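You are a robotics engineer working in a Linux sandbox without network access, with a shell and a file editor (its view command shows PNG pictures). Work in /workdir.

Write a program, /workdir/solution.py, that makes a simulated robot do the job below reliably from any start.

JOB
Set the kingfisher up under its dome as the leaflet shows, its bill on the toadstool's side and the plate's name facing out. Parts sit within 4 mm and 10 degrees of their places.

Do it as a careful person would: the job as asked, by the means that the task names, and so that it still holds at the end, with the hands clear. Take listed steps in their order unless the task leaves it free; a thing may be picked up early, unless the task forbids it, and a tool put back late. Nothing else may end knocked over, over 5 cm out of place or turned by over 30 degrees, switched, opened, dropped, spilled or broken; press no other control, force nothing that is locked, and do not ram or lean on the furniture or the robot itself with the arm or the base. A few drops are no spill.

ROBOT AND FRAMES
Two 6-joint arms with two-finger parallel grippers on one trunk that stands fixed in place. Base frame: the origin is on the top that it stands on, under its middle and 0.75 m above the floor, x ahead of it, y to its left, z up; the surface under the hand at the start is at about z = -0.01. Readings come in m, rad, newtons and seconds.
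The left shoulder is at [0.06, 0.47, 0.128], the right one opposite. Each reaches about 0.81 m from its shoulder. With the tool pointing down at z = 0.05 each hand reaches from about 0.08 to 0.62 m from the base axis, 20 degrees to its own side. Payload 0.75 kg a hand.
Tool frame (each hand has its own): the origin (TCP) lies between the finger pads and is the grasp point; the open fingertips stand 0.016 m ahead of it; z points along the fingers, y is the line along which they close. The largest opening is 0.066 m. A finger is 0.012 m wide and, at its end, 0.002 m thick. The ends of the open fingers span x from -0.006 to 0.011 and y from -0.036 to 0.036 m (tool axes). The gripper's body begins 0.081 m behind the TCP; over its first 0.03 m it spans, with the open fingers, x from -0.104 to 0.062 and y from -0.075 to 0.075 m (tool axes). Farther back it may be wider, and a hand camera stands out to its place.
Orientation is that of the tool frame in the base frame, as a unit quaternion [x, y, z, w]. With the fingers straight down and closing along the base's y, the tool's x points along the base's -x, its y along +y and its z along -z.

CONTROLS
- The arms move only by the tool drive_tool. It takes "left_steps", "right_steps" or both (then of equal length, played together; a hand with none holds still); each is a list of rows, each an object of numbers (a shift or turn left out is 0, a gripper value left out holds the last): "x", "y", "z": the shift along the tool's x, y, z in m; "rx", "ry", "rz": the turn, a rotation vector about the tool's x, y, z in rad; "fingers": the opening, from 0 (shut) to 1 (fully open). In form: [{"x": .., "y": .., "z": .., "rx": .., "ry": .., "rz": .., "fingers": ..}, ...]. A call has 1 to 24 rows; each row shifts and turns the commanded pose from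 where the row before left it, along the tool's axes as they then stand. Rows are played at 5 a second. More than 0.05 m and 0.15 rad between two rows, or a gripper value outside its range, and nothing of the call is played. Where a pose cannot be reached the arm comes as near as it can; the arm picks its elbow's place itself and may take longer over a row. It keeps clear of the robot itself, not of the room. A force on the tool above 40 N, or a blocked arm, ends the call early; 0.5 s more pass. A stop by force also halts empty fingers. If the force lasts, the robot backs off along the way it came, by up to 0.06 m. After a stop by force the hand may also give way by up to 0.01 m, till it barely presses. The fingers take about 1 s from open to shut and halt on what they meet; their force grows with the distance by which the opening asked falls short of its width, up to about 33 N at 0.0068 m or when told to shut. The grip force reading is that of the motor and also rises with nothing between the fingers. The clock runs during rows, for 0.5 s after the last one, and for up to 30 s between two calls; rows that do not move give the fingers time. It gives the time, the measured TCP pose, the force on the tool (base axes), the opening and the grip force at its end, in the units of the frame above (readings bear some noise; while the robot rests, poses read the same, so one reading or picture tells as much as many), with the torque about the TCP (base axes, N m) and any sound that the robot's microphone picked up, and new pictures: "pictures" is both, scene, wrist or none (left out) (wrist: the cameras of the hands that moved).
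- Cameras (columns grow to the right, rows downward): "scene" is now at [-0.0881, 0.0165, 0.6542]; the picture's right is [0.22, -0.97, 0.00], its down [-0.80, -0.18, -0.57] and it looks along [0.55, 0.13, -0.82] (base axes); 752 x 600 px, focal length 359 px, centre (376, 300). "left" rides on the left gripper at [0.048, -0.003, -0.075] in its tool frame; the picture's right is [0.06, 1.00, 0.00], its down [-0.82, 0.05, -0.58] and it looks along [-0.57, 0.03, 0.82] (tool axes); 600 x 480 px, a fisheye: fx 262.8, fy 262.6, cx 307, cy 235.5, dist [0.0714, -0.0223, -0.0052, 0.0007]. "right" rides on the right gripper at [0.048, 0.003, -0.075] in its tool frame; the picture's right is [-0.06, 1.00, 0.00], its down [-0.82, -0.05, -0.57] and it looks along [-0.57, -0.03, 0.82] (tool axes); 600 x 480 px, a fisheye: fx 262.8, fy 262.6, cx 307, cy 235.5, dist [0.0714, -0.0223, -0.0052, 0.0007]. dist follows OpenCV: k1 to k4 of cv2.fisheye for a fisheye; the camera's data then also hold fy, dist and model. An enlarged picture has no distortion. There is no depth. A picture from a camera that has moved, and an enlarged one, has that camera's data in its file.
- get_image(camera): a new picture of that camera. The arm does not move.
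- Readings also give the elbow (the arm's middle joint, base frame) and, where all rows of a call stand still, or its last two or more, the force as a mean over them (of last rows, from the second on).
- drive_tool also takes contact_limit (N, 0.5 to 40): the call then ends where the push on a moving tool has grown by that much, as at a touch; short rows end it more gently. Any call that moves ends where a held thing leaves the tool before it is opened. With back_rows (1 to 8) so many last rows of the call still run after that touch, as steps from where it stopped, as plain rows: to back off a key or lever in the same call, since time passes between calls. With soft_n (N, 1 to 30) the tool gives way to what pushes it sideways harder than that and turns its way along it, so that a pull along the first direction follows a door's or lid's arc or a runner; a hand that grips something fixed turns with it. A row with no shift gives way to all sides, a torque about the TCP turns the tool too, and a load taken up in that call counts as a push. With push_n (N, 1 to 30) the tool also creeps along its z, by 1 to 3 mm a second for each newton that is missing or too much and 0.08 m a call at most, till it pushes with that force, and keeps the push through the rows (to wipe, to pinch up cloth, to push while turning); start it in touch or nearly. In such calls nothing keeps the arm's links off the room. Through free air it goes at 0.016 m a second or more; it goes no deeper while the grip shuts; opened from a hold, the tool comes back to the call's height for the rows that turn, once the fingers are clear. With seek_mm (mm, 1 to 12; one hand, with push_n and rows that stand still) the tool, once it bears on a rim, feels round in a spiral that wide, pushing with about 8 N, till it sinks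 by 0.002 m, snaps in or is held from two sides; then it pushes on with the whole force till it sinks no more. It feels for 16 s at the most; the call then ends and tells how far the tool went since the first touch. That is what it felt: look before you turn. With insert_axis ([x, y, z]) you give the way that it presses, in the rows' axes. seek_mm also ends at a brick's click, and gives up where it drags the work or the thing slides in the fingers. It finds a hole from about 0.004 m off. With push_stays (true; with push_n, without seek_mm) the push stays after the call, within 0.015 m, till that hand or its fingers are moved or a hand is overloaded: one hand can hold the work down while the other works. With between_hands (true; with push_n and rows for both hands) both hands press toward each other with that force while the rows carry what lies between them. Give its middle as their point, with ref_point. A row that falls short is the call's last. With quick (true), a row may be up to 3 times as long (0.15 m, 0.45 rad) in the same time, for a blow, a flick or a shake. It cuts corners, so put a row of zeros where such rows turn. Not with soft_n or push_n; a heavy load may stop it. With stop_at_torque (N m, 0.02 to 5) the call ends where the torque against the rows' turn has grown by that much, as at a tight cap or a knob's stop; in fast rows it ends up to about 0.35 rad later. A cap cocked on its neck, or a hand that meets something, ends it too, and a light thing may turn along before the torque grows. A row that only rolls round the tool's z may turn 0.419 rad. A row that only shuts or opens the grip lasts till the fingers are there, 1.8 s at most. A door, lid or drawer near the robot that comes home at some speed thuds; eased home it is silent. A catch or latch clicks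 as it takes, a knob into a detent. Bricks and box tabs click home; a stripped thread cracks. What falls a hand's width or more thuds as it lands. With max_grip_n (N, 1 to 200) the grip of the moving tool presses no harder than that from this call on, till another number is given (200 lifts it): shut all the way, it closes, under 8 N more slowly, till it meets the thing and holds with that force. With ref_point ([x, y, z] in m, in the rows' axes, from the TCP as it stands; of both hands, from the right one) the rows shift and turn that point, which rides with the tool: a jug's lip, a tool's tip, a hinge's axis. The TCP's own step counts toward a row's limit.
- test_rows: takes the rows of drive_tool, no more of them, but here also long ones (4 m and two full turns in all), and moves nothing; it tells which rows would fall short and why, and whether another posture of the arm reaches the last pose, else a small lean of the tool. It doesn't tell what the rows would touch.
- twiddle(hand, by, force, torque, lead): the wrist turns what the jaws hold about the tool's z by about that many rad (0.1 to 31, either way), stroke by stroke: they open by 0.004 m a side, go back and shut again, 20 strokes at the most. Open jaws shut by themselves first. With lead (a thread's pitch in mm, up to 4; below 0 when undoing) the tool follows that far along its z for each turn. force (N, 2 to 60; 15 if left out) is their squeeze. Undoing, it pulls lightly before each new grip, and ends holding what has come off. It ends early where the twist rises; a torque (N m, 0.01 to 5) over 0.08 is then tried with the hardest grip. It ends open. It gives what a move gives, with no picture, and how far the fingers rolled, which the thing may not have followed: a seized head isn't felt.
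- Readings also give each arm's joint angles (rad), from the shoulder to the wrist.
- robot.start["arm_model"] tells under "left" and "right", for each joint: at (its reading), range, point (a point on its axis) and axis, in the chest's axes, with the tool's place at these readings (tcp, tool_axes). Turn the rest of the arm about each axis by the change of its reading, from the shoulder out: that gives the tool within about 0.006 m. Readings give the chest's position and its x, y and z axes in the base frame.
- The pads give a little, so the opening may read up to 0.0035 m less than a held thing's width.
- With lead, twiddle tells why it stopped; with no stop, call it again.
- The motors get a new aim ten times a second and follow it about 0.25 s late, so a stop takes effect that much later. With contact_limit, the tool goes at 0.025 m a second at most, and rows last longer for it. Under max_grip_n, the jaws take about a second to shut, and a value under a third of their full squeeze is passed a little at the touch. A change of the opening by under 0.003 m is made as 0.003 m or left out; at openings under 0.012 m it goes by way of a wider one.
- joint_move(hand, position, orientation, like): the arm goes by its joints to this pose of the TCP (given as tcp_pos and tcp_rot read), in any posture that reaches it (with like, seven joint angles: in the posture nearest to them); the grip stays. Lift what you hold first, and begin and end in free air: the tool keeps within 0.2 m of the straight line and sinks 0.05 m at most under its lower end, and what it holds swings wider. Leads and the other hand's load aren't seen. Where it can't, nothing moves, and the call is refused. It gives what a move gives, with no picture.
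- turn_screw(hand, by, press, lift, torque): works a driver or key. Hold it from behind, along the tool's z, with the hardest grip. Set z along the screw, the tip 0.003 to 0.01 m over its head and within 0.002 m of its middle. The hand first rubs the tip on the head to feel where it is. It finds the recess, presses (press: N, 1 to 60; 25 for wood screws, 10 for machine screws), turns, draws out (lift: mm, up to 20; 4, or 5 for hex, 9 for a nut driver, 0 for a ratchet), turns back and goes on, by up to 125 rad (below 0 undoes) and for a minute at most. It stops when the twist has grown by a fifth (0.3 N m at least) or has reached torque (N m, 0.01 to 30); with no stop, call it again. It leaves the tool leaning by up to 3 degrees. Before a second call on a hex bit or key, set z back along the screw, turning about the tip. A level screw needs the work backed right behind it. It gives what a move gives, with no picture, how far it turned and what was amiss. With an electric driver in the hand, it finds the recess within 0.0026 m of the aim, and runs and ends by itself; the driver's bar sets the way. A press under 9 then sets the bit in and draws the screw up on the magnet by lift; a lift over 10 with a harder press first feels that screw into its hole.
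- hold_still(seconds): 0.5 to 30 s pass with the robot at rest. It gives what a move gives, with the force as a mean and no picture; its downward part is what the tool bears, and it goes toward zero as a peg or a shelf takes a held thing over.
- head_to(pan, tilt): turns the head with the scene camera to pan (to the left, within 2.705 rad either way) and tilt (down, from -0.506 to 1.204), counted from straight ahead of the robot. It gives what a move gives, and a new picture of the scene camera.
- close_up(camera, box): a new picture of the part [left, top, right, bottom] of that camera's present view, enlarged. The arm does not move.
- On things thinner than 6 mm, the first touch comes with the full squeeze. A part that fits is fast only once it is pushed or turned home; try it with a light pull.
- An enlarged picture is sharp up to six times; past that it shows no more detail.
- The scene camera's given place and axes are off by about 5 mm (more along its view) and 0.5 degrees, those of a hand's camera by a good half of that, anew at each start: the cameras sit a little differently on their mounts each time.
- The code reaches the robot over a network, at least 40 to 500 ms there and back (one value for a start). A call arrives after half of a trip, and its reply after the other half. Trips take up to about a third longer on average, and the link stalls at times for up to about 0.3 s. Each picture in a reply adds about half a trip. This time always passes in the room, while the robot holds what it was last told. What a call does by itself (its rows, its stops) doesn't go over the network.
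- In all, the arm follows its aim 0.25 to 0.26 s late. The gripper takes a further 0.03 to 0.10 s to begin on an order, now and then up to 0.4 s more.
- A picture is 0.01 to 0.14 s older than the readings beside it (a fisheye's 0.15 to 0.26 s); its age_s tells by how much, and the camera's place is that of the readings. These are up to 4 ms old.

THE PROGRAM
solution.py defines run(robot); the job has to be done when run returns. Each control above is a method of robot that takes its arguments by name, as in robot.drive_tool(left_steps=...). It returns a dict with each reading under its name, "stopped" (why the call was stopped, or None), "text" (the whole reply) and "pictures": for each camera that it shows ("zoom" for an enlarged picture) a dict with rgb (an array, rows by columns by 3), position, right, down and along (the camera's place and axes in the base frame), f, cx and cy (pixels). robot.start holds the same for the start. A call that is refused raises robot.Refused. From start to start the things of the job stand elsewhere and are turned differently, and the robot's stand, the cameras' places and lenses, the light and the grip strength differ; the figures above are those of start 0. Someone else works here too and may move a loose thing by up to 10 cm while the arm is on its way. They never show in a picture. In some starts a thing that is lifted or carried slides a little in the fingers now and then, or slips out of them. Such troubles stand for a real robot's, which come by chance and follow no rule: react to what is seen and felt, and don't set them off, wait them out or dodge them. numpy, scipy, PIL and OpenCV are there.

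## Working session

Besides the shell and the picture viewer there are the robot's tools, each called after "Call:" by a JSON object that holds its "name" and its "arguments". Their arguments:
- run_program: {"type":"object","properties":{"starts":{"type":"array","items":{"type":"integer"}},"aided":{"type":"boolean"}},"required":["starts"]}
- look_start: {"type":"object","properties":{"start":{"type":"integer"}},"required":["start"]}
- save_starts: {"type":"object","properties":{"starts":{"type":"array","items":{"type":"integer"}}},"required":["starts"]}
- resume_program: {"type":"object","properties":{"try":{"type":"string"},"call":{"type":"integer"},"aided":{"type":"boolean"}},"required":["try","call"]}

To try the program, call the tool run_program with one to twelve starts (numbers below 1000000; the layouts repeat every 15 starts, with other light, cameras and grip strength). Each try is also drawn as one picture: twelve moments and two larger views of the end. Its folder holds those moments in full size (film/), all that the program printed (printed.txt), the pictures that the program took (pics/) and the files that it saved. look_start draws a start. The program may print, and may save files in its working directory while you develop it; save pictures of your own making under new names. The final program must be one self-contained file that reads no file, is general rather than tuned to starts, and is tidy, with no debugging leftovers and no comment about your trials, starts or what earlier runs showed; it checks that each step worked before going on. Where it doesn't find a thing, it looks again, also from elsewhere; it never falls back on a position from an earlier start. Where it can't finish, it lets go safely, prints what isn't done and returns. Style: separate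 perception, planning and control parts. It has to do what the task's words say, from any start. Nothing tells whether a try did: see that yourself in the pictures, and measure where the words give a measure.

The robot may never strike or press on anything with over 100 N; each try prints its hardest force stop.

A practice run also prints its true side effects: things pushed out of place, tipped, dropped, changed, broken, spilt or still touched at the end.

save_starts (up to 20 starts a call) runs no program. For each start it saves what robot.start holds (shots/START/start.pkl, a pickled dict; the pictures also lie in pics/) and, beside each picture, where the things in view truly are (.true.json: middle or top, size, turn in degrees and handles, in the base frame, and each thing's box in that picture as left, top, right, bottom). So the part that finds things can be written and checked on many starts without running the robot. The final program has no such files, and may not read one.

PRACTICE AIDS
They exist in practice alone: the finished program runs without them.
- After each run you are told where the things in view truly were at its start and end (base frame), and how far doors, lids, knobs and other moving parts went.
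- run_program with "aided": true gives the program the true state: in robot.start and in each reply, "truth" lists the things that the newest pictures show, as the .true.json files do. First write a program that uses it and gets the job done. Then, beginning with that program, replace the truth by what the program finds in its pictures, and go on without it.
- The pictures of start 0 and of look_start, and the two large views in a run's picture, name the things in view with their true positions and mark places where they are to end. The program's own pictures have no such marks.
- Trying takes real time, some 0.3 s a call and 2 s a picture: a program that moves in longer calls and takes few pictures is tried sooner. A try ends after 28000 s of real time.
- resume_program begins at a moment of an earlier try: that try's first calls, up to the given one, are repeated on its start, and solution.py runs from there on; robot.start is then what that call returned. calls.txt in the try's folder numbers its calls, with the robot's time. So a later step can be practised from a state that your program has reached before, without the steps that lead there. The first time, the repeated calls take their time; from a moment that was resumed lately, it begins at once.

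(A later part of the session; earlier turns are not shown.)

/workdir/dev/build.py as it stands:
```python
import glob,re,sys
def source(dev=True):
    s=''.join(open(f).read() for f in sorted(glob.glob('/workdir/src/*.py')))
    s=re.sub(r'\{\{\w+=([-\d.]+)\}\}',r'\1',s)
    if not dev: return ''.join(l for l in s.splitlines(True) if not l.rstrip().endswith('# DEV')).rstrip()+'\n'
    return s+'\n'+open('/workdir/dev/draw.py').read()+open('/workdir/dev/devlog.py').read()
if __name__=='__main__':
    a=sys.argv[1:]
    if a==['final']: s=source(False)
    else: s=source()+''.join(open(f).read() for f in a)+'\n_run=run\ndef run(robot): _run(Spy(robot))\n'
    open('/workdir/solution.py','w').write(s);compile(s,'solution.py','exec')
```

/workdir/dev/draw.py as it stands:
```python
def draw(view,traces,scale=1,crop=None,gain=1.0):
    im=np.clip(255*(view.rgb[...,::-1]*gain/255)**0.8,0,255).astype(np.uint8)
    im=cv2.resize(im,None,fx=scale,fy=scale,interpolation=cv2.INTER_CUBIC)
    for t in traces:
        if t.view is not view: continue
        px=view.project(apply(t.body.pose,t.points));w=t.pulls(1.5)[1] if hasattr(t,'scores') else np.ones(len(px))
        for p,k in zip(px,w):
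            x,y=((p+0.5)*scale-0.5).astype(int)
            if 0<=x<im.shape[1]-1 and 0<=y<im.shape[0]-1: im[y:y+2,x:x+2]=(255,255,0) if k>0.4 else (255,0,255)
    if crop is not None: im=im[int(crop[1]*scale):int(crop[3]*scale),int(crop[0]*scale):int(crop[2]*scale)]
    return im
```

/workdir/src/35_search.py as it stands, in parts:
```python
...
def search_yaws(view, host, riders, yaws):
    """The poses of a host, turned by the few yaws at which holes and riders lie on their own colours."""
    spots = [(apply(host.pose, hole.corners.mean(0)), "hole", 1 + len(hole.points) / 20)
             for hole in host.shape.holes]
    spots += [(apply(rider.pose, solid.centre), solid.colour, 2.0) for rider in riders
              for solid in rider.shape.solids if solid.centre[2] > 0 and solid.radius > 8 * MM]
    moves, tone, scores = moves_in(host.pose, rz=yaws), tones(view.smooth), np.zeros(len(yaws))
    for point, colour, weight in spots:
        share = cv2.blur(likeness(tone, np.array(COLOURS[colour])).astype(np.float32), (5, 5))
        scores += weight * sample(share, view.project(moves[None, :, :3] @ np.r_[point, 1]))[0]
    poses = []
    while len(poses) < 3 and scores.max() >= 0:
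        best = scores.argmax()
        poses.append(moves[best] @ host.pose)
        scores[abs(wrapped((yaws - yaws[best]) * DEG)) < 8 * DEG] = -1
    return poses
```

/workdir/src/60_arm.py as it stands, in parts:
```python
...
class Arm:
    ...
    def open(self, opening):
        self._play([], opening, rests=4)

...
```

Call:
{"name": "run_program", "arguments": {"starts": [17,18,19,20,21,22,23,24,25,26,27,28]}}

```text
start 17: the program crashed; ended at 4 s after 5 calls; force stops 0; side effects: none; picture: runs/022_start17/film.png
truly, at the start (base frame, m): stump middle [0.216, 0.459, 0.032], turned -110.0 degrees; bulrush middle [0.382, 0.413, 0.066], turned -91.0 degrees; bulrush middle [0.381, 0.353, 0.066], turned -91.0 degrees; toadstool middle [0.38, 0.293, 0.033], turned -91.0 degrees; wired kingfisher middle [0.196, 0.404, 0.051], turned -110.0 degrees; kingfisher plate middle [0.164, 0.319, 0.028], turned -110.0 degrees; knobbed dome middle [0.259, -0.097, 0.094], turned -64.0 degrees; groundwork block middle [0.381, 0.353, 0.011], turned -91.0 degrees; bird block middle [0.19, 0.389, 0.011], turned -110.0 degrees; kingfisher leaflet middle [0.539, 0.218, 0.132], turned -89.0 degrees; mossy plinth middle [0.302, 0.146, 0.014], turned -90.0 degrees
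truly, at the end (base frame, m): stump middle [0.216, 0.459, 0.032], turned -110.0 degrees; bulrush middle [0.382, 0.413, 0.066], turned -91.0 degrees; bulrush middle [0.381, 0.353, 0.066], turned -91.0 degrees; toadstool middle [0.38, 0.293, 0.033], turned -91.0 degrees; wired kingfisher middle [0.196, 0.404, 0.051], turned -110.0 degrees; kingfisher plate middle [0.164, 0.319, 0.028], turned -110.0 degrees; knobbed dome middle [0.259, -0.097, 0.094], turned -64.0 degrees; groundwork block middle [0.381, 0.353, 0.011], turned -91.0 degrees; bird block middle [0.19, 0.389, 0.011], turned -110.0 degrees; kingfisher leaflet middle [0.539, 0.218, 0.132], turned -89.0 degrees
Traceback (most recent call last):
  File "solution.py", line 1868, in run
    def run(robot): _run(Spy(robot))
                    ~~~~^^^^^^^^^^^^
  File "solution.py", line 1812, in run
    fitter.begin()
    ~~~~~~~~~~~~^^
  File "solution.py", line 1573, in begin
    self._survey()
    ~~~~~~~~~~~~^^
  File "solution.py", line 1633, in _survey
    return self.bench.survey(doubted)
           ~~~~~~~~~~~~~~~~~^^^^^^^^^
  File "solution.py", line 996, in survey
    self._find_host(whole, block, [block.pose] + poses, np.array([0, 180]))
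    ~~~~~~~~~~~~~~~^^^^^^^^^^^^^^^^^^^^^^^^^^^^^^^^^^^^^^^^^^^^^^^^^^^^^^^^
  File "solution.py", line 1016, in _find_host
    best_fit([view], [host] + riders, others, host, search_yaws(view, host, riders, yaws) + [host.pose],
                                                    ~~~~~~~~~~~^^^^^^^^^^^^^^^^^^^^^^^^^^
  File "solution.py", line 789, in search_yaws
    share = cv2.blur(likeness(tone, np.array(COLOURS[colour])).astype(np.float32), (5, 5))
                                             ~~~~~~~^^^^^^^^
KeyError: None

start 18: the program crashed; ended at 4 s after 5 calls; force stops 0; side effects: none; picture: runs/022_start18/film.png
truly, at the start (base frame, m): stump middle [0.24, 0.448, 0.025], turned -94.0 degrees; bulrush middle [0.377, 0.404, 0.06], turned -94.0 degrees; bulrush middle [0.373, 0.344, 0.06], turned -94.0 degrees; toadstool middle [0.369, 0.285, 0.026], turned -94.0 degrees; wired kingfisher middle [0.236, 0.389, 0.045], turned -94.0 degrees; kingfisher plate middle [0.229, 0.298, 0.021], turned -94.0 degrees; knobbed dome middle [0.268, -0.046, 0.087], turned -85.0 degrees; groundwork block middle [0.373, 0.344, 0.005], turned -94.0 degrees; bird block middle [0.234, 0.373, 0.005], turned -94.0 degrees; mossy plinth middle [0.335, 0.143, 0.008], turned -92.0 degrees; kingfisher leaflet middle [0.569, 0.126, 0.126], turned -84.0 degrees
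truly, at the end (base frame, m): stump middle [0.24, 0.448, 0.025], turned -94.0 degrees; bulrush middle [0.377, 0.404, 0.06], turned -94.0 degrees; bulrush middle [0.373, 0.344, 0.06], turned -94.0 degrees; toadstool middle [0.369, 0.285, 0.026], turned -94.0 degrees; wired kingfisher middle [0.236, 0.389, 0.045], turned -94.0 degrees; kingfisher plate middle [0.229, 0.298, 0.021], turned -94.0 degrees; knobbed dome middle [0.268, -0.046, 0.087], turned -85.0 degrees; bird block middle [0.234, 0.373, 0.005], turned -94.0 degrees; groundwork block middle [0.373, 0.344, 0.005], turned -94.0 degrees
Traceback (most recent call last):
  File "solution.py", line 1868, in run
    def run(robot): _run(Spy(robot))
                    ~~~~^^^^^^^^^^^^
  File "solution.py", line 1812, in run
    fitter.begin()
    ~~~~~~~~~~~~^^
  File "solution.py", line 1573, in begin
    self._survey()
    ~~~~~~~~~~~~^^
  File "solution.py", line 1633, in _survey
    return self.bench.survey(doubted)
           ~~~~~~~~~~~~~~~~~^^^^^^^^^
  File "solution.py", line 996, in survey
    self._find_host(whole, block, [block.pose] + poses, np.array([0, 180]))
    ~~~~~~~~~~~~~~~^^^^^^^^^^^^^^^^^^^^^^^^^^^^^^^^^^^^^^^^^^^^^^^^^^^^^^^^
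  File "solution.py", line 1016, in _find_host
    best_fit([view], [host] + riders, others, host, search_yaws(view, host, riders, yaws) + [host.pose],
                                                    ~~~~~~~~~~~^^^^^^^^^^^^^^^^^^^^^^^^^^
  File "solution.py", line 789, in search_yaws
    share = cv2.blur(likeness(tone, np.array(COLOURS[colour])).astype(np.float32), (5, 5))
                                             ~~~~~~~^^^^^^^^
KeyError: None

start 19: the program crashed; ended at 3 s after 5 calls; force stops 0; side effects: none; picture: runs/022_start19/film.png
truly, at the start (base frame, m): stump middle [0.152, 0.361, 0.031], turned -115.0 degrees; bulrush middle [0.357, 0.343, 0.065], turned -111.0 degrees; bulrush middle [0.336, 0.287, 0.065], turned -111.0 degrees; toadstool middle [0.314, 0.231, 0.032], turned -111.0 degrees; wired kingfisher middle [0.126, 0.308, 0.05], turned -115.0 degrees; kingfisher plate middle [0.088, 0.226, 0.027], turned -115.0 degrees; knobbed dome middle [0.254, -0.141, 0.093], turned -66.0 degrees; groundwork block middle [0.336, 0.287, 0.01], turned -111.0 degrees; bird block middle [0.12, 0.293, 0.01], turned -115.0 degrees; kingfisher leaflet middle [0.558, 0.19, 0.131], turned -79.0 degrees; mossy plinth middle [0.303, 0.068, 0.013], turned -84.0 degrees
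truly, at the end (base frame, m): stump middle [0.152, 0.361, 0.031], turned -115.0 degrees; bulrush middle [0.357, 0.343, 0.065], turned -111.0 degrees; bulrush middle [0.336, 0.287, 0.065], turned -111.0 degrees; toadstool middle [0.314, 0.231, 0.032], turned -111.0 degrees; wired kingfisher middle [0.126, 0.308, 0.05], turned -115.0 degrees; kingfisher plate middle [0.088, 0.226, 0.027], turned -115.0 degrees; knobbed dome middle [0.254, -0.141, 0.093], turned -66.0 degrees; groundwork block middle [0.336, 0.287, 0.01], turned -111.0 degrees; bird block middle [0.12, 0.293, 0.01], turned -115.0 degrees
Traceback (most recent call last):
  File "solution.py", line 1868, in run
    def run(robot): _run(Spy(robot))
                    ~~~~^^^^^^^^^^^^
  File "solution.py", line 1812, in run
    fitter.begin()
    ~~~~~~~~~~~~^^
  File "solution.py", line 1573, in begin
    self._survey()
    ~~~~~~~~~~~~^^
  File "solution.py", line 1633, in _survey
    return self.bench.survey(doubted)
           ~~~~~~~~~~~~~~~~~^^^^^^^^^
  File "solution.py", line 996, in survey
    self._find_host(whole, block, [block.pose] + poses, np.array([0, 180]))
    ~~~~~~~~~~~~~~~^^^^^^^^^^^^^^^^^^^^^^^^^^^^^^^^^^^^^^^^^^^^^^^^^^^^^^^^
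  File "solution.py", line 1016, in _find_host
    best_fit([view], [host] + riders, others, host, search_yaws(view, host, riders, yaws) + [host.pose],
                                                    ~~~~~~~~~~~^^^^^^^^^^^^^^^^^^^^^^^^^^
  File "solution.py", line 789, in search_yaws
    share = cv2.blur(likeness(tone, np.array(COLOURS[colour])).astype(np.float32), (5, 5))
                                             ~~~~~~~^^^^^^^^
KeyError: None

start 20: the program crashed; ended at 5 s after 5 calls; force stops 0; side effects: none; picture: runs/022_start20/film.png
truly, at the start (base frame, m): stump middle [0.28, 0.462, 0.028], turned -100.0 degrees; bulrush middle [0.388, 0.435, 0.062], turned -86.0 degrees; bulrush middle [0.393, 0.375, 0.062], turned -86.0 degrees; toadstool middle [0.397, 0.315, 0.029], turned -86.0 degrees; wired kingfisher middle [0.27, 0.403, 0.047], turned -100.0 degrees; kingfisher plate middle [0.255, 0.314, 0.024], turned -100.0 degrees; knobbed dome middle [0.181, -0.064, 0.09], turned -85.0 degrees; bird block middle [0.268, 0.388, 0.007], turned -100.0 degrees; groundwork block middle [0.393, 0.375, 0.007], turned -86.0 degrees; mossy plinth middle [0.336, 0.118, 0.01], turned -93.0 degrees; kingfisher leaflet middle [0.588, 0.16, 0.128], turned -85.0 degrees
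truly, at the end (base frame, m): stump middle [0.28, 0.462, 0.028], turned -100.0 degrees; bulrush middle [0.388, 0.435, 0.062], turned -86.0 degrees; bulrush middle [0.393, 0.375, 0.062], turned -86.0 degrees; toadstool middle [0.397, 0.315, 0.029], turned -86.0 degrees; wired kingfisher middle [0.27, 0.403, 0.047], turned -100.0 degrees; kingfisher plate middle [0.255, 0.314, 0.024], turned -100.0 degrees; knobbed dome middle [0.181, -0.064, 0.09], turned -85.0 degrees; bird block middle [0.268, 0.388, 0.007], turned -100.0 degrees; groundwork block middle [0.393, 0.375, 0.007], turned -86.0 degrees
Traceback (most recent call last):
  File "solution.py", line 1868, in run
    def run(robot): _run(Spy(robot))
                    ~~~~^^^^^^^^^^^^
  File "solution.py", line 1812, in run
    fitter.begin()
    ~~~~~~~~~~~~^^
  File "solution.py", line 1573, in begin
    self._survey()
    ~~~~~~~~~~~~^^
  File "solution.py", line 1633, in _survey
    return self.bench.survey(doubted)
           ~~~~~~~~~~~~~~~~~^^^^^^^^^
  File "solution.py", line 996, in survey
    self._find_host(whole, block, [block.pose] + poses, np.array([0, 180]))
    ~~~~~~~~~~~~~~~^^^^^^^^^^^^^^^^^^^^^^^^^^^^^^^^^^^^^^^^^^^^^^^^^^^^^^^^
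  File "solution.py", line 1016, in _find_host
    best_fit([view], [host] + riders, others, host, search_yaws(view, host, riders, yaws) + [host.pose],
                                                    ~~~~~~~~~~~^^^^^^^^^^^^^^^^^^^^^^^^^^
  File "solution.py", line 789, in search_yaws
    share = cv2.blur(likeness(tone, np.array(COLOURS[colour])).astype(np.float32), (5, 5))
                                             ~~~~~~~^^^^^^^^
KeyError: None

start 21: the program crashed; ended at 3 s after 5 calls; force stops 0; side effects: none; picture: runs/022_start21/film.png
truly, at the start (base frame, m): stump middle [0.195, 0.449, 0.031], turned -87.0 degrees; bulrush middle [0.361, 0.374, 0.065], turned -55.0 degrees; bulrush middle [0.396, 0.324, 0.065], turned -55.0 degrees; toadstool middle [0.43, 0.275, 0.032], turned -55.0 degrees; wired kingfisher middle [0.198, 0.39, 0.05], turned -87.0 degrees; kingfisher plate middle [0.202, 0.299, 0.027], turned -87.0 degrees; knobbed dome middle [0.212, -0.064, 0.093], turned -93.0 degrees; groundwork block middle [0.396, 0.324, 0.01], turned -55.0 degrees; bird block middle [0.199, 0.374, 0.01], turned -87.0 degrees; mossy plinth middle [0.318, 0.11, 0.013], turned -92.0 degrees
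truly, at the end (base frame, m): stump middle [0.195, 0.449, 0.031], turned -87.0 degrees; bulrush middle [0.361, 0.374, 0.065], turned -55.0 degrees; bulrush middle [0.396, 0.324, 0.065], turned -55.0 degrees; toadstool middle [0.43, 0.275, 0.032], turned -55.0 degrees; wired kingfisher middle [0.198, 0.39, 0.05], turned -87.0 degrees; kingfisher plate middle [0.202, 0.299, 0.027], turned -87.0 degrees; knobbed dome middle [0.212, -0.064, 0.093], turned -93.0 degrees; bird block middle [0.199, 0.374, 0.01], turned -87.0 degrees; groundwork block middle [0.396, 0.324, 0.01], turned -55.0 degrees
Traceback (most recent call last):
  File "solution.py", line 1868, in run
    def run(robot): _run(Spy(robot))
                    ~~~~^^^^^^^^^^^^
  File "solution.py", line 1812, in run
    fitter.begin()
    ~~~~~~~~~~~~^^
  File "solution.py", line 1573, in begin
    self._survey()
    ~~~~~~~~~~~~^^
  File "solution.py", line 1633, in _survey
    return self.bench.survey(doubted)
           ~~~~~~~~~~~~~~~~~^^^^^^^^^
  File "solution.py", line 996, in survey
    self._find_host(whole, block, [block.pose] + poses, np.array([0, 180]))
    ~~~~~~~~~~~~~~~^^^^^^^^^^^^^^^^^^^^^^^^^^^^^^^^^^^^^^^^^^^^^^^^^^^^^^^^
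  File "solution.py", line 1016, in _find_host
    best_fit([view], [host] + riders, others, host, search_yaws(view, host, riders, yaws) + [host.pose],
                                                    ~~~~~~~~~~~^^^^^^^^^^^^^^^^^^^^^^^^^^
  File "solution.py", line 789, in search_yaws
    share = cv2.blur(likeness(tone, np.array(COLOURS[colour])).astype(np.float32), (5, 5))
                                             ~~~~~~~^^^^^^^^
KeyError: None

start 22: the program crashed; ended at 3 s after 5 calls; force stops 0; side effects: none; picture: runs/022_start22/film.png
truly, at the start (base frame, m): stump middle [0.112, 0.331, 0.032], turned -82.0 degrees; bulrush middle [0.234, 0.348, 0.067], turned -48.0 degrees; bulrush middle [0.274, 0.303, 0.067], turned -48.0 degrees; toadstool middle [0.314, 0.259, 0.033], turned -48.0 degrees; wired kingfisher middle [0.121, 0.272, 0.052], turned -82.0 degrees; kingfisher plate middle [0.133, 0.182, 0.028], turned -82.0 degrees; knobbed dome middle [0.242, -0.138, 0.094], turned -106.0 degrees; groundwork block middle [0.274, 0.303, 0.012], turned -48.0 degrees; bird block middle [0.123, 0.256, 0.012], turned -82.0 degrees
truly, at the end (base frame, m): stump middle [0.112, 0.331, 0.032], turned -82.0 degrees; bulrush middle [0.234, 0.348, 0.067], turned -48.0 degrees; bulrush middle [0.274, 0.303, 0.067], turned -48.0 degrees; toadstool middle [0.314, 0.259, 0.033], turned -48.0 degrees; wired kingfisher middle [0.121, 0.272, 0.052], turned -82.0 degrees; kingfisher plate middle [0.133, 0.182, 0.028], turned -82.0 degrees; knobbed dome middle [0.242, -0.138, 0.094], turned -106.0 degrees; groundwork block middle [0.274, 0.303, 0.012], turned -48.0 degrees; bird block middle [0.123, 0.256, 0.012], turned -82.0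 degrees
Traceback (most recent call last):
  File "solution.py", line 1868, in run
    def run(robot): _run(Spy(robot))
                    ~~~~^^^^^^^^^^^^
  File "solution.py", line 1812, in run
    fitter.begin()
    ~~~~~~~~~~~~^^
  File "solution.py", line 1573, in begin
    self._survey()
    ~~~~~~~~~~~~^^
  File "solution.py", line 1633, in _survey
    return self.bench.survey(doubted)
           ~~~~~~~~~~~~~~~~~^^^^^^^^^
  File "solution.py", line 996, in survey
    self._find_host(whole, block, [block.pose] + poses, np.array([0, 180]))
    ~~~~~~~~~~~~~~~^^^^^^^^^^^^^^^^^^^^^^^^^^^^^^^^^^^^^^^^^^^^^^^^^^^^^^^^
  File "solution.py", line 1016, in _find_host
    best_fit([view], [host] + riders, others, host, search_yaws(view, host, riders, yaws) + [host.pose],
                                                    ~~~~~~~~~~~^^^^^^^^^^^^^^^^^^^^^^^^^^
  File "solution.py", line 789, in search_yaws
    share = cv2.blur(likeness(tone, np.array(COLOURS[colour])).astype(np.float32), (5, 5))
                                             ~~~~~~~^^^^^^^^
KeyError: None

start 23: the program crashed; ended at 3 s after 5 calls; force stops 0; side effects: none; picture: runs/022_start23/film.png
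truly, at the start (base frame, m): stump middle [0.17, 0.377, 0.027], turned -134.0 degrees; bulrush middle [0.458, 0.217, 0.061], turned -153.0 degrees; bulrush middle [0.404, 0.19, 0.061], turned -153.0 degrees; toadstool middle [0.351, 0.163, 0.028], turned -153.0 degrees; wired kingfisher middle [0.13, 0.334, 0.046], turned -134.0 degrees; kingfisher plate middle [0.067, 0.269, 0.023], turned -134.0 degrees; knobbed dome middle [0.101, -0.131, 0.089], turned -142.0 degrees; kingfisher leaflet middle [0.477, -0.065, 0.127], turned -130.0 degrees; bird block middle [0.119, 0.323, 0.006], turned -134.0 degrees; groundwork block middle [0.404, 0.19, 0.006], turned -153.0 degrees
truly, at the end (base frame, m): stump middle [0.17, 0.377, 0.027], turned -134.0 degrees; bulrush middle [0.458, 0.217, 0.061], turned -153.0 degrees; bulrush middle [0.404, 0.19, 0.061], turned -153.0 degrees; toadstool middle [0.351, 0.163, 0.028], turned -153.0 degrees; wired kingfisher middle [0.13, 0.334, 0.046], turned -134.0 degrees; kingfisher plate middle [0.067, 0.269, 0.023], turned -134.0 degrees; knobbed dome middle [0.101, -0.131, 0.089], turned -142.0 degrees; bird block middle [0.119, 0.323, 0.006], turned -134.0 degrees; kingfisher leaflet middle [0.477, -0.065, 0.127], turned -130.0 degrees; groundwork block middle [0.404, 0.19, 0.006], turned -153.0 degrees
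Traceback (most recent call last):
  File "solution.py", line 1868, in run
    def run(robot): _run(Spy(robot))
                    ~~~~^^^^^^^^^^^^
  File "solution.py", line 1812, in run
    fitter.begin()
    ~~~~~~~~~~~~^^
  File "solution.py", line 1573, in begin
    self._survey()
    ~~~~~~~~~~~~^^
  File "solution.py", line 1633, in _survey
    return self.bench.survey(doubted)
           ~~~~~~~~~~~~~~~~~^^^^^^^^^
  File "solution.py", line 996, in survey
    self._find_host(whole, block, [block.pose] + poses, np.array([0, 180]))
    ~~~~~~~~~~~~~~~^^^^^^^^^^^^^^^^^^^^^^^^^^^^^^^^^^^^^^^^^^^^^^^^^^^^^^^^
  File "solution.py", line 1016, in _find_host
    best_fit([view], [host] + riders, others, host, search_yaws(view, host, riders, yaws) + [host.pose],
                                                    ~~~~~~~~~~~^^^^^^^^^^^^^^^^^^^^^^^^^^
  File "solution.py", line 789, in search_yaws
    share = cv2.blur(likeness(tone, np.array(COLOURS[colour])).astype(np.float32), (5, 5))
                                             ~~~~~~~^^^^^^^^
KeyError: None

start 24: the program crashed; ended at 4 s after 5 calls; force stops 0; side effects: none; picture: runs/022_start24/film.png
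truly, at the start (base frame, m): stump middle [0.22, 0.447, 0.03], turned -97.0 degrees; bulrush middle [0.387, 0.37, 0.064], turned -130.0 degrees; bulrush middle [0.348, 0.324, 0.064], turned -130.0 degrees; toadstool middle [0.309, 0.278, 0.031], turned -130.0 degrees; wired kingfisher middle [0.213, 0.388, 0.049], turned -97.0 degrees; kingfisher plate middle [0.203, 0.298, 0.026], turned -97.0 degrees; knobbed dome middle [0.262, -0.104, 0.092], turned -126.0 degrees; groundwork block middle [0.348, 0.324, 0.009], turned -130.0 degrees; bird block middle [0.212, 0.373, 0.009], turned -97.0 degrees; mossy plinth middle [0.334, 0.132, 0.012], turned -92.0 degrees; kingfisher leaflet middle [0.578, 0.14, 0.13], turned -93.0 degrees
truly, at the end (base frame, m): stump middle [0.22, 0.447, 0.03], turned -97.0 degrees; bulrush middle [0.387, 0.37, 0.064], turned -130.0 degrees; bulrush middle [0.348, 0.324, 0.064], turned -130.0 degrees; toadstool middle [0.309, 0.278, 0.031], turned -130.0 degrees; wired kingfisher middle [0.213, 0.388, 0.049], turned -97.0 degrees; kingfisher plate middle [0.203, 0.298, 0.026], turned -97.0 degrees; knobbed dome middle [0.262, -0.104, 0.092], turned -126.0 degrees; bird block middle [0.212, 0.373, 0.009], turned -97.0 degrees; groundwork block middle [0.348, 0.324, 0.009], turned -130.0 degrees
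Traceback (most recent call last):
  File "solution.py", line 1868, in run
    def run(robot): _run(Spy(robot))
                    ~~~~^^^^^^^^^^^^
  File "solution.py", line 1812, in run
    fitter.begin()
    ~~~~~~~~~~~~^^
  File "solution.py", line 1573, in begin
    self._survey()
    ~~~~~~~~~~~~^^
  File "solution.py", line 1633, in _survey
    return self.bench.survey(doubted)
           ~~~~~~~~~~~~~~~~~^^^^^^^^^
  File "solution.py", line 996, in survey
    self._find_host(whole, block, [block.pose] + poses, np.array([0, 180]))
    ~~~~~~~~~~~~~~~^^^^^^^^^^^^^^^^^^^^^^^^^^^^^^^^^^^^^^^^^^^^^^^^^^^^^^^^
  File "solution.py", line 1016, in _find_host
    best_fit([view], [host] + riders, others, host, search_yaws(view, host, riders, yaws) + [host.pose],
                                                    ~~~~~~~~~~~^^^^^^^^^^^^^^^^^^^^^^^^^^
  File "solution.py", line 789, in search_yaws
    share = cv2.blur(likeness(tone, np.array(COLOURS[colour])).astype(np.float32), (5, 5))
                                             ~~~~~~~^^^^^^^^
KeyError: None

start 25: the program crashed; ended at 3 s after 5 calls; force stops 0; side effects: none; picture: runs/022_start25/film.png
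truly, at the start (base frame, m): stump middle [0.189, 0.361, 0.028], turned -90.0 degrees; bulrush middle [0.375, 0.385, 0.063], turned -124.0 degrees; bulrush middle [0.341, 0.336, 0.063], turned -124.0 degrees; toadstool middle [0.307, 0.286, 0.029], turned -124.0 degrees; wired kingfisher middle [0.189, 0.302, 0.047], turned -90.0 degrees; kingfisher plate middle [0.188, 0.211, 0.024], turned -90.0 degrees; knobbed dome middle [0.285, -0.086, 0.09], turned -78.0 degrees; groundwork block middle [0.341, 0.336, 0.008], turned -124.0 degrees; bird block middle [0.189, 0.286, 0.008], turned -90.0 degrees; mossy plinth middle [0.323, 0.117, 0.011], turned -95.0 degrees; kingfisher leaflet middle [0.578, 0.112, 0.128], turned -101.0 degrees
truly, at the end (base frame, m): stump middle [0.189, 0.361, 0.028], turned -90.0 degrees; bulrush middle [0.375, 0.385, 0.063], turned -124.0 degrees; bulrush middle [0.341, 0.336, 0.063], turned -124.0 degrees; toadstool middle [0.307, 0.286, 0.029], turned -124.0 degrees; wired kingfisher middle [0.189, 0.302, 0.047], turned -90.0 degrees; kingfisher plate middle [0.188, 0.211, 0.024], turned -90.0 degrees; knobbed dome middle [0.285, -0.086, 0.09], turned -78.0 degrees; groundwork block middle [0.341, 0.336, 0.008], turned -124.0 degrees; bird block middle [0.189, 0.286, 0.008], turned -90.0 degrees
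Traceback (most recent call last):
  File "solution.py", line 1868, in run
    def run(robot): _run(Spy(robot))
                    ~~~~^^^^^^^^^^^^
  File "solution.py", line 1812, in run
    fitter.begin()
    ~~~~~~~~~~~~^^
  File "solution.py", line 1573, in begin
    self._survey()
    ~~~~~~~~~~~~^^
  File "solution.py", line 1633, in _survey
    return self.bench.survey(doubted)
           ~~~~~~~~~~~~~~~~~^^^^^^^^^
  File "solution.py", line 996, in survey
    self._find_host(whole, block, [block.pose] + poses, np.array([0, 180]))
    ~~~~~~~~~~~~~~~^^^^^^^^^^^^^^^^^^^^^^^^^^^^^^^^^^^^^^^^^^^^^^^^^^^^^^^^
  File "solution.py", line 1016, in _find_host
    best_fit([view], [host] + riders, others, host, search_yaws(view, host, riders, yaws) + [host.pose],
                                                    ~~~~~~~~~~~^^^^^^^^^^^^^^^^^^^^^^^^^^
  File "solution.py", line 789, in search_yaws
    share = cv2.blur(likeness(tone, np.array(COLOURS[colour])).astype(np.float32), (5, 5))
                                             ~~~~~~~^^^^^^^^
KeyError: None

start 26: the program crashed; ended at 4 s after 5 calls; force stops 0; side effects: none; picture: runs/022_start26/film.png
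truly, at the start (base frame, m): stump middle [0.206, 0.464, 0.03], turned -82.0 degrees; bulrush middle [0.336, 0.422, 0.064], turned -87.0 degrees; bulrush middle [0.339, 0.363, 0.064], turned -87.0 degrees; toadstool middle [0.342, 0.303, 0.031], turned -87.0 degrees; wired kingfisher middle [0.213, 0.405, 0.049], turned -82.0 degrees; kingfisher plate middle [0.225, 0.315, 0.026], turned -82.0 degrees; knobbed dome middle [0.284, -0.04, 0.092], turned -81.0 degrees; groundwork block middle [0.339, 0.363, 0.009], turned -87.0 degrees; bird block middle [0.215, 0.39, 0.009], turned -82.0 degrees; kingfisher leaflet middle [0.593, 0.25, 0.13], turned -79.0 degrees; mossy plinth middle [0.284, 0.156, 0.012], turned -84.0 degrees
truly, at the end (base frame, m): stump middle [0.206, 0.464, 0.03], turned -82.0 degrees; bulrush middle [0.336, 0.422, 0.064], turned -87.0 degrees; bulrush middle [0.339, 0.363, 0.064], turned -87.0 degrees; toadstool middle [0.342, 0.303, 0.031], turned -87.0 degrees; wired kingfisher middle [0.213, 0.405, 0.049], turned -82.0 degrees; kingfisher plate middle [0.225, 0.315, 0.026], turned -82.0 degrees; knobbed dome middle [0.284, -0.04, 0.092], turned -81.0 degrees; groundwork block middle [0.339, 0.363, 0.009], turned -87.0 degrees; bird block middle [0.215, 0.39, 0.009], turned -82.0 degrees; kingfisher leaflet middle [0.593, 0.25, 0.13], turned -79.0 degrees
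Traceback (most recent call last):
  File "solution.py", line 1868, in run
    def run(robot): _run(Spy(robot))
                    ~~~~^^^^^^^^^^^^
  File "solution.py", line 1812, in run
    fitter.begin()
    ~~~~~~~~~~~~^^
  File "solution.py", line 1573, in begin
    self._survey()
    ~~~~~~~~~~~~^^
  File "solution.py", line 1633, in _survey
    return self.bench.survey(doubted)
           ~~~~~~~~~~~~~~~~~^^^^^^^^^
  File "solution.py", line 996, in survey
    self._find_host(whole, block, [block.pose] + poses, np.array([0, 180]))
    ~~~~~~~~~~~~~~~^^^^^^^^^^^^^^^^^^^^^^^^^^^^^^^^^^^^^^^^^^^^^^^^^^^^^^^^
  File "solution.py", line 1016, in _find_host
    best_fit([view], [host] + riders, others, host, search_yaws(view, host, riders, yaws) + [host.pose],
                                                    ~~~~~~~~~~~^^^^^^^^^^^^^^^^^^^^^^^^^^
  File "solution.py", line 789, in search_yaws
    share = cv2.blur(likeness(tone, np.array(COLOURS[colour])).astype(np.float32), (5, 5))
                                             ~~~~~~~^^^^^^^^
KeyError: None

start 27: the program crashed; ended at 4 s after 5 calls; force stops 0; side effects: none; picture: runs/022_start27/film.png
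truly, at the start (base frame, m): stump middle [0.135, 0.273, 0.027], turned -90.0 degrees; bulrush middle [0.306, 0.347, 0.062], turned -81.0 degrees; bulrush middle [0.316, 0.288, 0.062], turned -81.0 degrees; toadstool middle [0.325, 0.228, 0.028], turned -81.0 degrees; wired kingfisher middle [0.135, 0.213, 0.046], turned -90.0 degrees; kingfisher plate middle [0.135, 0.123, 0.023], turned -90.0 degrees; knobbed dome middle [0.251, -0.141, 0.089], turned -75.0 degrees; groundwork block middle [0.316, 0.288, 0.007], turned -81.0 degrees; kingfisher leaflet middle [0.542, 0.185, 0.127], turned -97.0 degrees; bird block middle [0.135, 0.198, 0.007], turned -90.0 degrees
truly, at the end (base frame, m): stump middle [0.135, 0.273, 0.027], turned -90.0 degrees; bulrush middle [0.306, 0.347, 0.062], turned -81.0 degrees; bulrush middle [0.316, 0.288, 0.062], turned -81.0 degrees; toadstool middle [0.325, 0.228, 0.028], turned -81.0 degrees; wired kingfisher middle [0.135, 0.213, 0.046], turned -90.0 degrees; kingfisher plate middle [0.135, 0.123, 0.023], turned -90.0 degrees; knobbed dome middle [0.251, -0.141, 0.089], turned -75.0 degrees; groundwork block middle [0.316, 0.288, 0.007], turned -81.0 degrees; kingfisher leaflet middle [0.542, 0.185, 0.127], turned -97.0 degrees
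Traceback (most recent call last):
  File "solution.py", line 1868, in run
    def run(robot): _run(Spy(robot))
                    ~~~~^^^^^^^^^^^^
  File "solution.py", line 1812, in run
    fitter.begin()
    ~~~~~~~~~~~~^^
  File "solution.py", line 1573, in begin
    self._survey()
    ~~~~~~~~~~~~^^
  File "solution.py", line 1633, in _survey
    return self.bench.survey(doubted)
           ~~~~~~~~~~~~~~~~~^^^^^^^^^
  File "solution.py", line 996, in survey
    self._find_host(whole, block, [block.pose] + poses, np.array([0, 180]))
    ~~~~~~~~~~~~~~~^^^^^^^^^^^^^^^^^^^^^^^^^^^^^^^^^^^^^^^^^^^^^^^^^^^^^^^^
  File "solution.py", line 1016, in _find_host
    best_fit([view], [host] + riders, others, host, search_yaws(view, host, riders, yaws) + [host.pose],
                                                    ~~~~~~~~~~~^^^^^^^^^^^^^^^^^^^^^^^^^^
  File "solution.py", line 789, in search_yaws
    share = cv2.blur(likeness(tone, np.array(COLOURS[colour])).astype(np.float32), (5, 5))
                                             ~~~~~~~^^^^^^^^
KeyError: None

start 28: the program crashed; ended at 4 s after 5 calls; force stops 0; side effects: none; picture: runs/022_start28/film.png
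truly, at the start (base frame, m): stump middle [0.139, 0.291, 0.029], turned -103.0 degrees; bulrush middle [0.319, 0.295, 0.063], turned -53.0 degrees; bulrush middle [0.355, 0.247, 0.063], turned -53.0 degrees; toadstool middle [0.392, 0.199, 0.03], turned -53.0 degrees; wired kingfisher middle [0.126, 0.234, 0.048], turned -103.0 degrees; kingfisher plate middle [0.106, 0.145, 0.025], turned -103.0 degrees; knobbed dome middle [0.236, -0.162, 0.091], turned -79.0 degrees; groundwork block middle [0.355, 0.247, 0.008], turned -53.0 degrees; bird block middle [0.122, 0.218, 0.008], turned -103.0 degrees; mossy plinth middle [0.315, 0.031, 0.011], turned -88.0 degrees
truly, at the end (base frame, m): stump middle [0.139, 0.291, 0.029], turned -103.0 degrees; bulrush middle [0.319, 0.295, 0.063], turned -53.0 degrees; bulrush middle [0.355, 0.247, 0.063], turned -53.0 degrees; toadstool middle [0.392, 0.199, 0.03], turned -53.0 degrees; wired kingfisher middle [0.126, 0.234, 0.048], turned -103.0 degrees; kingfisher plate middle [0.106, 0.145, 0.025], turned -103.0 degrees; knobbed dome middle [0.236, -0.162, 0.091], turned -79.0 degrees; groundwork block middle [0.355, 0.247, 0.008], turned -53.0 degrees
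Traceback (most recent call last):
  File "solution.py", line 1868, in run
    def run(robot): _run(Spy(robot))
                    ~~~~^^^^^^^^^^^^
  File "solution.py", line 1812, in run
    fitter.begin()
    ~~~~~~~~~~~~^^
  File "solution.py", line 1573, in begin
    self._survey()
    ~~~~~~~~~~~~^^
  File "solution.py", line 1633, in _survey
    return self.bench.survey(doubted)
           ~~~~~~~~~~~~~~~~~^^^^^^^^^
  File "solution.py", line 996, in survey
    self._find_host(whole, block, [block.pose] + poses, np.array([0, 180]))
    ~~~~~~~~~~~~~~~^^^^^^^^^^^^^^^^^^^^^^^^^^^^^^^^^^^^^^^^^^^^^^^^^^^^^^^^
  File "solution.py", line 1016, in _find_host
    best_fit([view], [host] + riders, others, host, search_yaws(view, host, riders, yaws) + [host.pose],
                                                    ~~~~~~~~~~~^^^^^^^^^^^^^^^^^^^^^^^^^^
  File "solution.py", line 789, in search_yaws
    share = cv2.blur(likeness(tone, np.array(COLOURS[colour])).astype(np.float32), (5, 5))
                                             ~~~~~~~^^^^^^^^
KeyError: None
```

```bash
cd /workdir && sed -i 's/if solid.centre\[2\] > 0 and solid.radius > 8 \* MM\]/if solid.colour and solid.centre[2] > 0 and solid.radius > 8 * MM]/' src/35_search.py && head -c 1500 tmp/plan.py; cat dev/base.py; ls runs/021_start16/pics | head -3; python3 -c "
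import json,glob
for f in sorted(glob.glob('/workdir/runs/021_start16/pics/*zoom.json'))[:3]: print(open(f).read()[:420].replace('\n','').replace('  ',''))"
```

```text
import sys,time;sys.path.insert(0,'dev')
from base import *
import base
class R: pass
base.log=lambda *a,level=1:None
for n in map(int,sys.argv[1:]) if sys.argv[1:] else range(15):
    T={t['name']:t for k in (n,n+15,n+30) for f in glob.glob(f'shots/{k}/pics/*.true.json') for t in json.load(open(f))['things']}
    r=R();r.start=pickle.load(open(f'shots/{n}/start.pkl','rb'));B=Bench(r);v=View(r.start['pictures']['scene'],B.scene,B.scene.gains)
    P=lambda k,z:upright((*T[k]['centre'][:2],z),T[k]['yaw']*DEG)
    B.plinth.pose=P('mossy plinth',.02) if 'mossy plinth' in T else upright((*TopView(v,.015).matches(plinth_pattern,.095,[0])[0][0][:2,3],.02),(-130 if n==8 else -90)*DEG)
    B.blocks[0].pose=P('groundwork block',.014);B.blocks[1].pose=P('bird block',.014);B.dome.pose=P('knobbed dome',-.01)
    B.leaflet.pose=TopView(v,-.01).matches(leaflet_pattern,.27,np.arange(0,360,4)*DEG)[0][0]
    pl=Planner(B);o=f'{n:2d}';t0=time.time()
    for s in leaflet_steps(B):
        try:
            _,h,G=pl.grips(s)[0];q=h.posture_for(s.part.pose@G);c=pl._cost(h,s,s.part.pose,G,s.grip.opening(24));c2,seat=pl._best_seat(h,s,G,q);q2=h.posture_for(s.host.pose@seat@G)
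            hd=lambda T:np.arctan2(-T[0,1],T[1,1])/DEG
            o+=f' |{h.name[0]} t{np.arctan2(-G[2,0],-G[2,2])/DEG:.0f} {hd(s.part.pose@G):4.0f} {hd(s.host.pose@seat@G):4.0f} {c*100:2.0f} {c2*100:2.0f}'
        except Failure as e: o+=' | FAIL';seat=s.seat
        s.part.rides_on=s.host;s.part.local=seat
    print(o,f'{timeimport glob,json,pickle,os,sys
sys.path.insert(0,'/workdir/dev')
from mont import mont
from build import source
open('/workdir/tmp/_all.py','w').write(source());exec(compile(source(),'/workdir/tmp/_all.py','exec'))
def log(*a,level=1): print(*a)
def snap(*a): pass
np.set_printoptions(suppress=True,precision=2,linewidth=200)
def loadpic(p):
    p=p.replace('.png','');j=json.load(open(p+'.json'));j['rgb']=cv2.imread(p+'.png')[...,::-1].copy();return j
def campose(j):
    T=np.eye(4);T[:3,:3]=Rotation.from_matrix(np.c_[j['right'],j['down'],j['along']]).as_matrix();T[:3,3]=j['position'];return T
def loadview(p):
    j=loadpic(p);v=View(j,Body('cam',None,campose(j)));v.given=campose(j);v.path=p;return v
exec(open('/workdir/dev/draw.py').read())
def d6(a,b=np.eye(4)): d=difference(a,b);return np.r_[d[:3]/MM,d[3:]/DEG]
def loadsnap(p):
    d=pickle.load(open(glob.glob(p)[0],'rb'));vs=[]
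    for v in d['views']:
        v['rgb']=cv2.imdecode(v['jpg'],1);vs.append(View(v,Body(v['name'],None,v['pose'])))
    return vs,d['bodies']
def raw(v,g=1): return np.clip(v.rgb[...,::-1]*g,0,255).astype(np.uint8)
000_left.json
000_left.png
000_right.json
{"position": [0.2987, 0.5369, 0.3427], "right": [-0.0573, 0.9982, 0.0138], "down": [0.9378, 0.0492, 0.3437], "along": [0.3424, 0.0326, -0.939], "f": 669.1, "cx": 304.3, "cy": 294.3, "age_s": 0.25}
{"position": [-0.0851, 0.0248, 0.6608], "right": [0.3142, -0.9494, 0.0], "down": [-0.7322, -0.2423, -0.6366], "along": [0.6044, 0.2, -0.7712], "f": 2291.4, "cx": 226.0, "cy": 14.0, "age_s": 0.049}
{"position": [-0.0851, 0.0248, 0.6608], "right": [0.3142, -0.9494, 0.0], "down": [-0.7322, -0.2423, -0.6366], "along": [0.6044, 0.2, -0.7712], "f": 2463.3, "cx": 818.5, "cy": 337.5, "age_s": 0.034}
```

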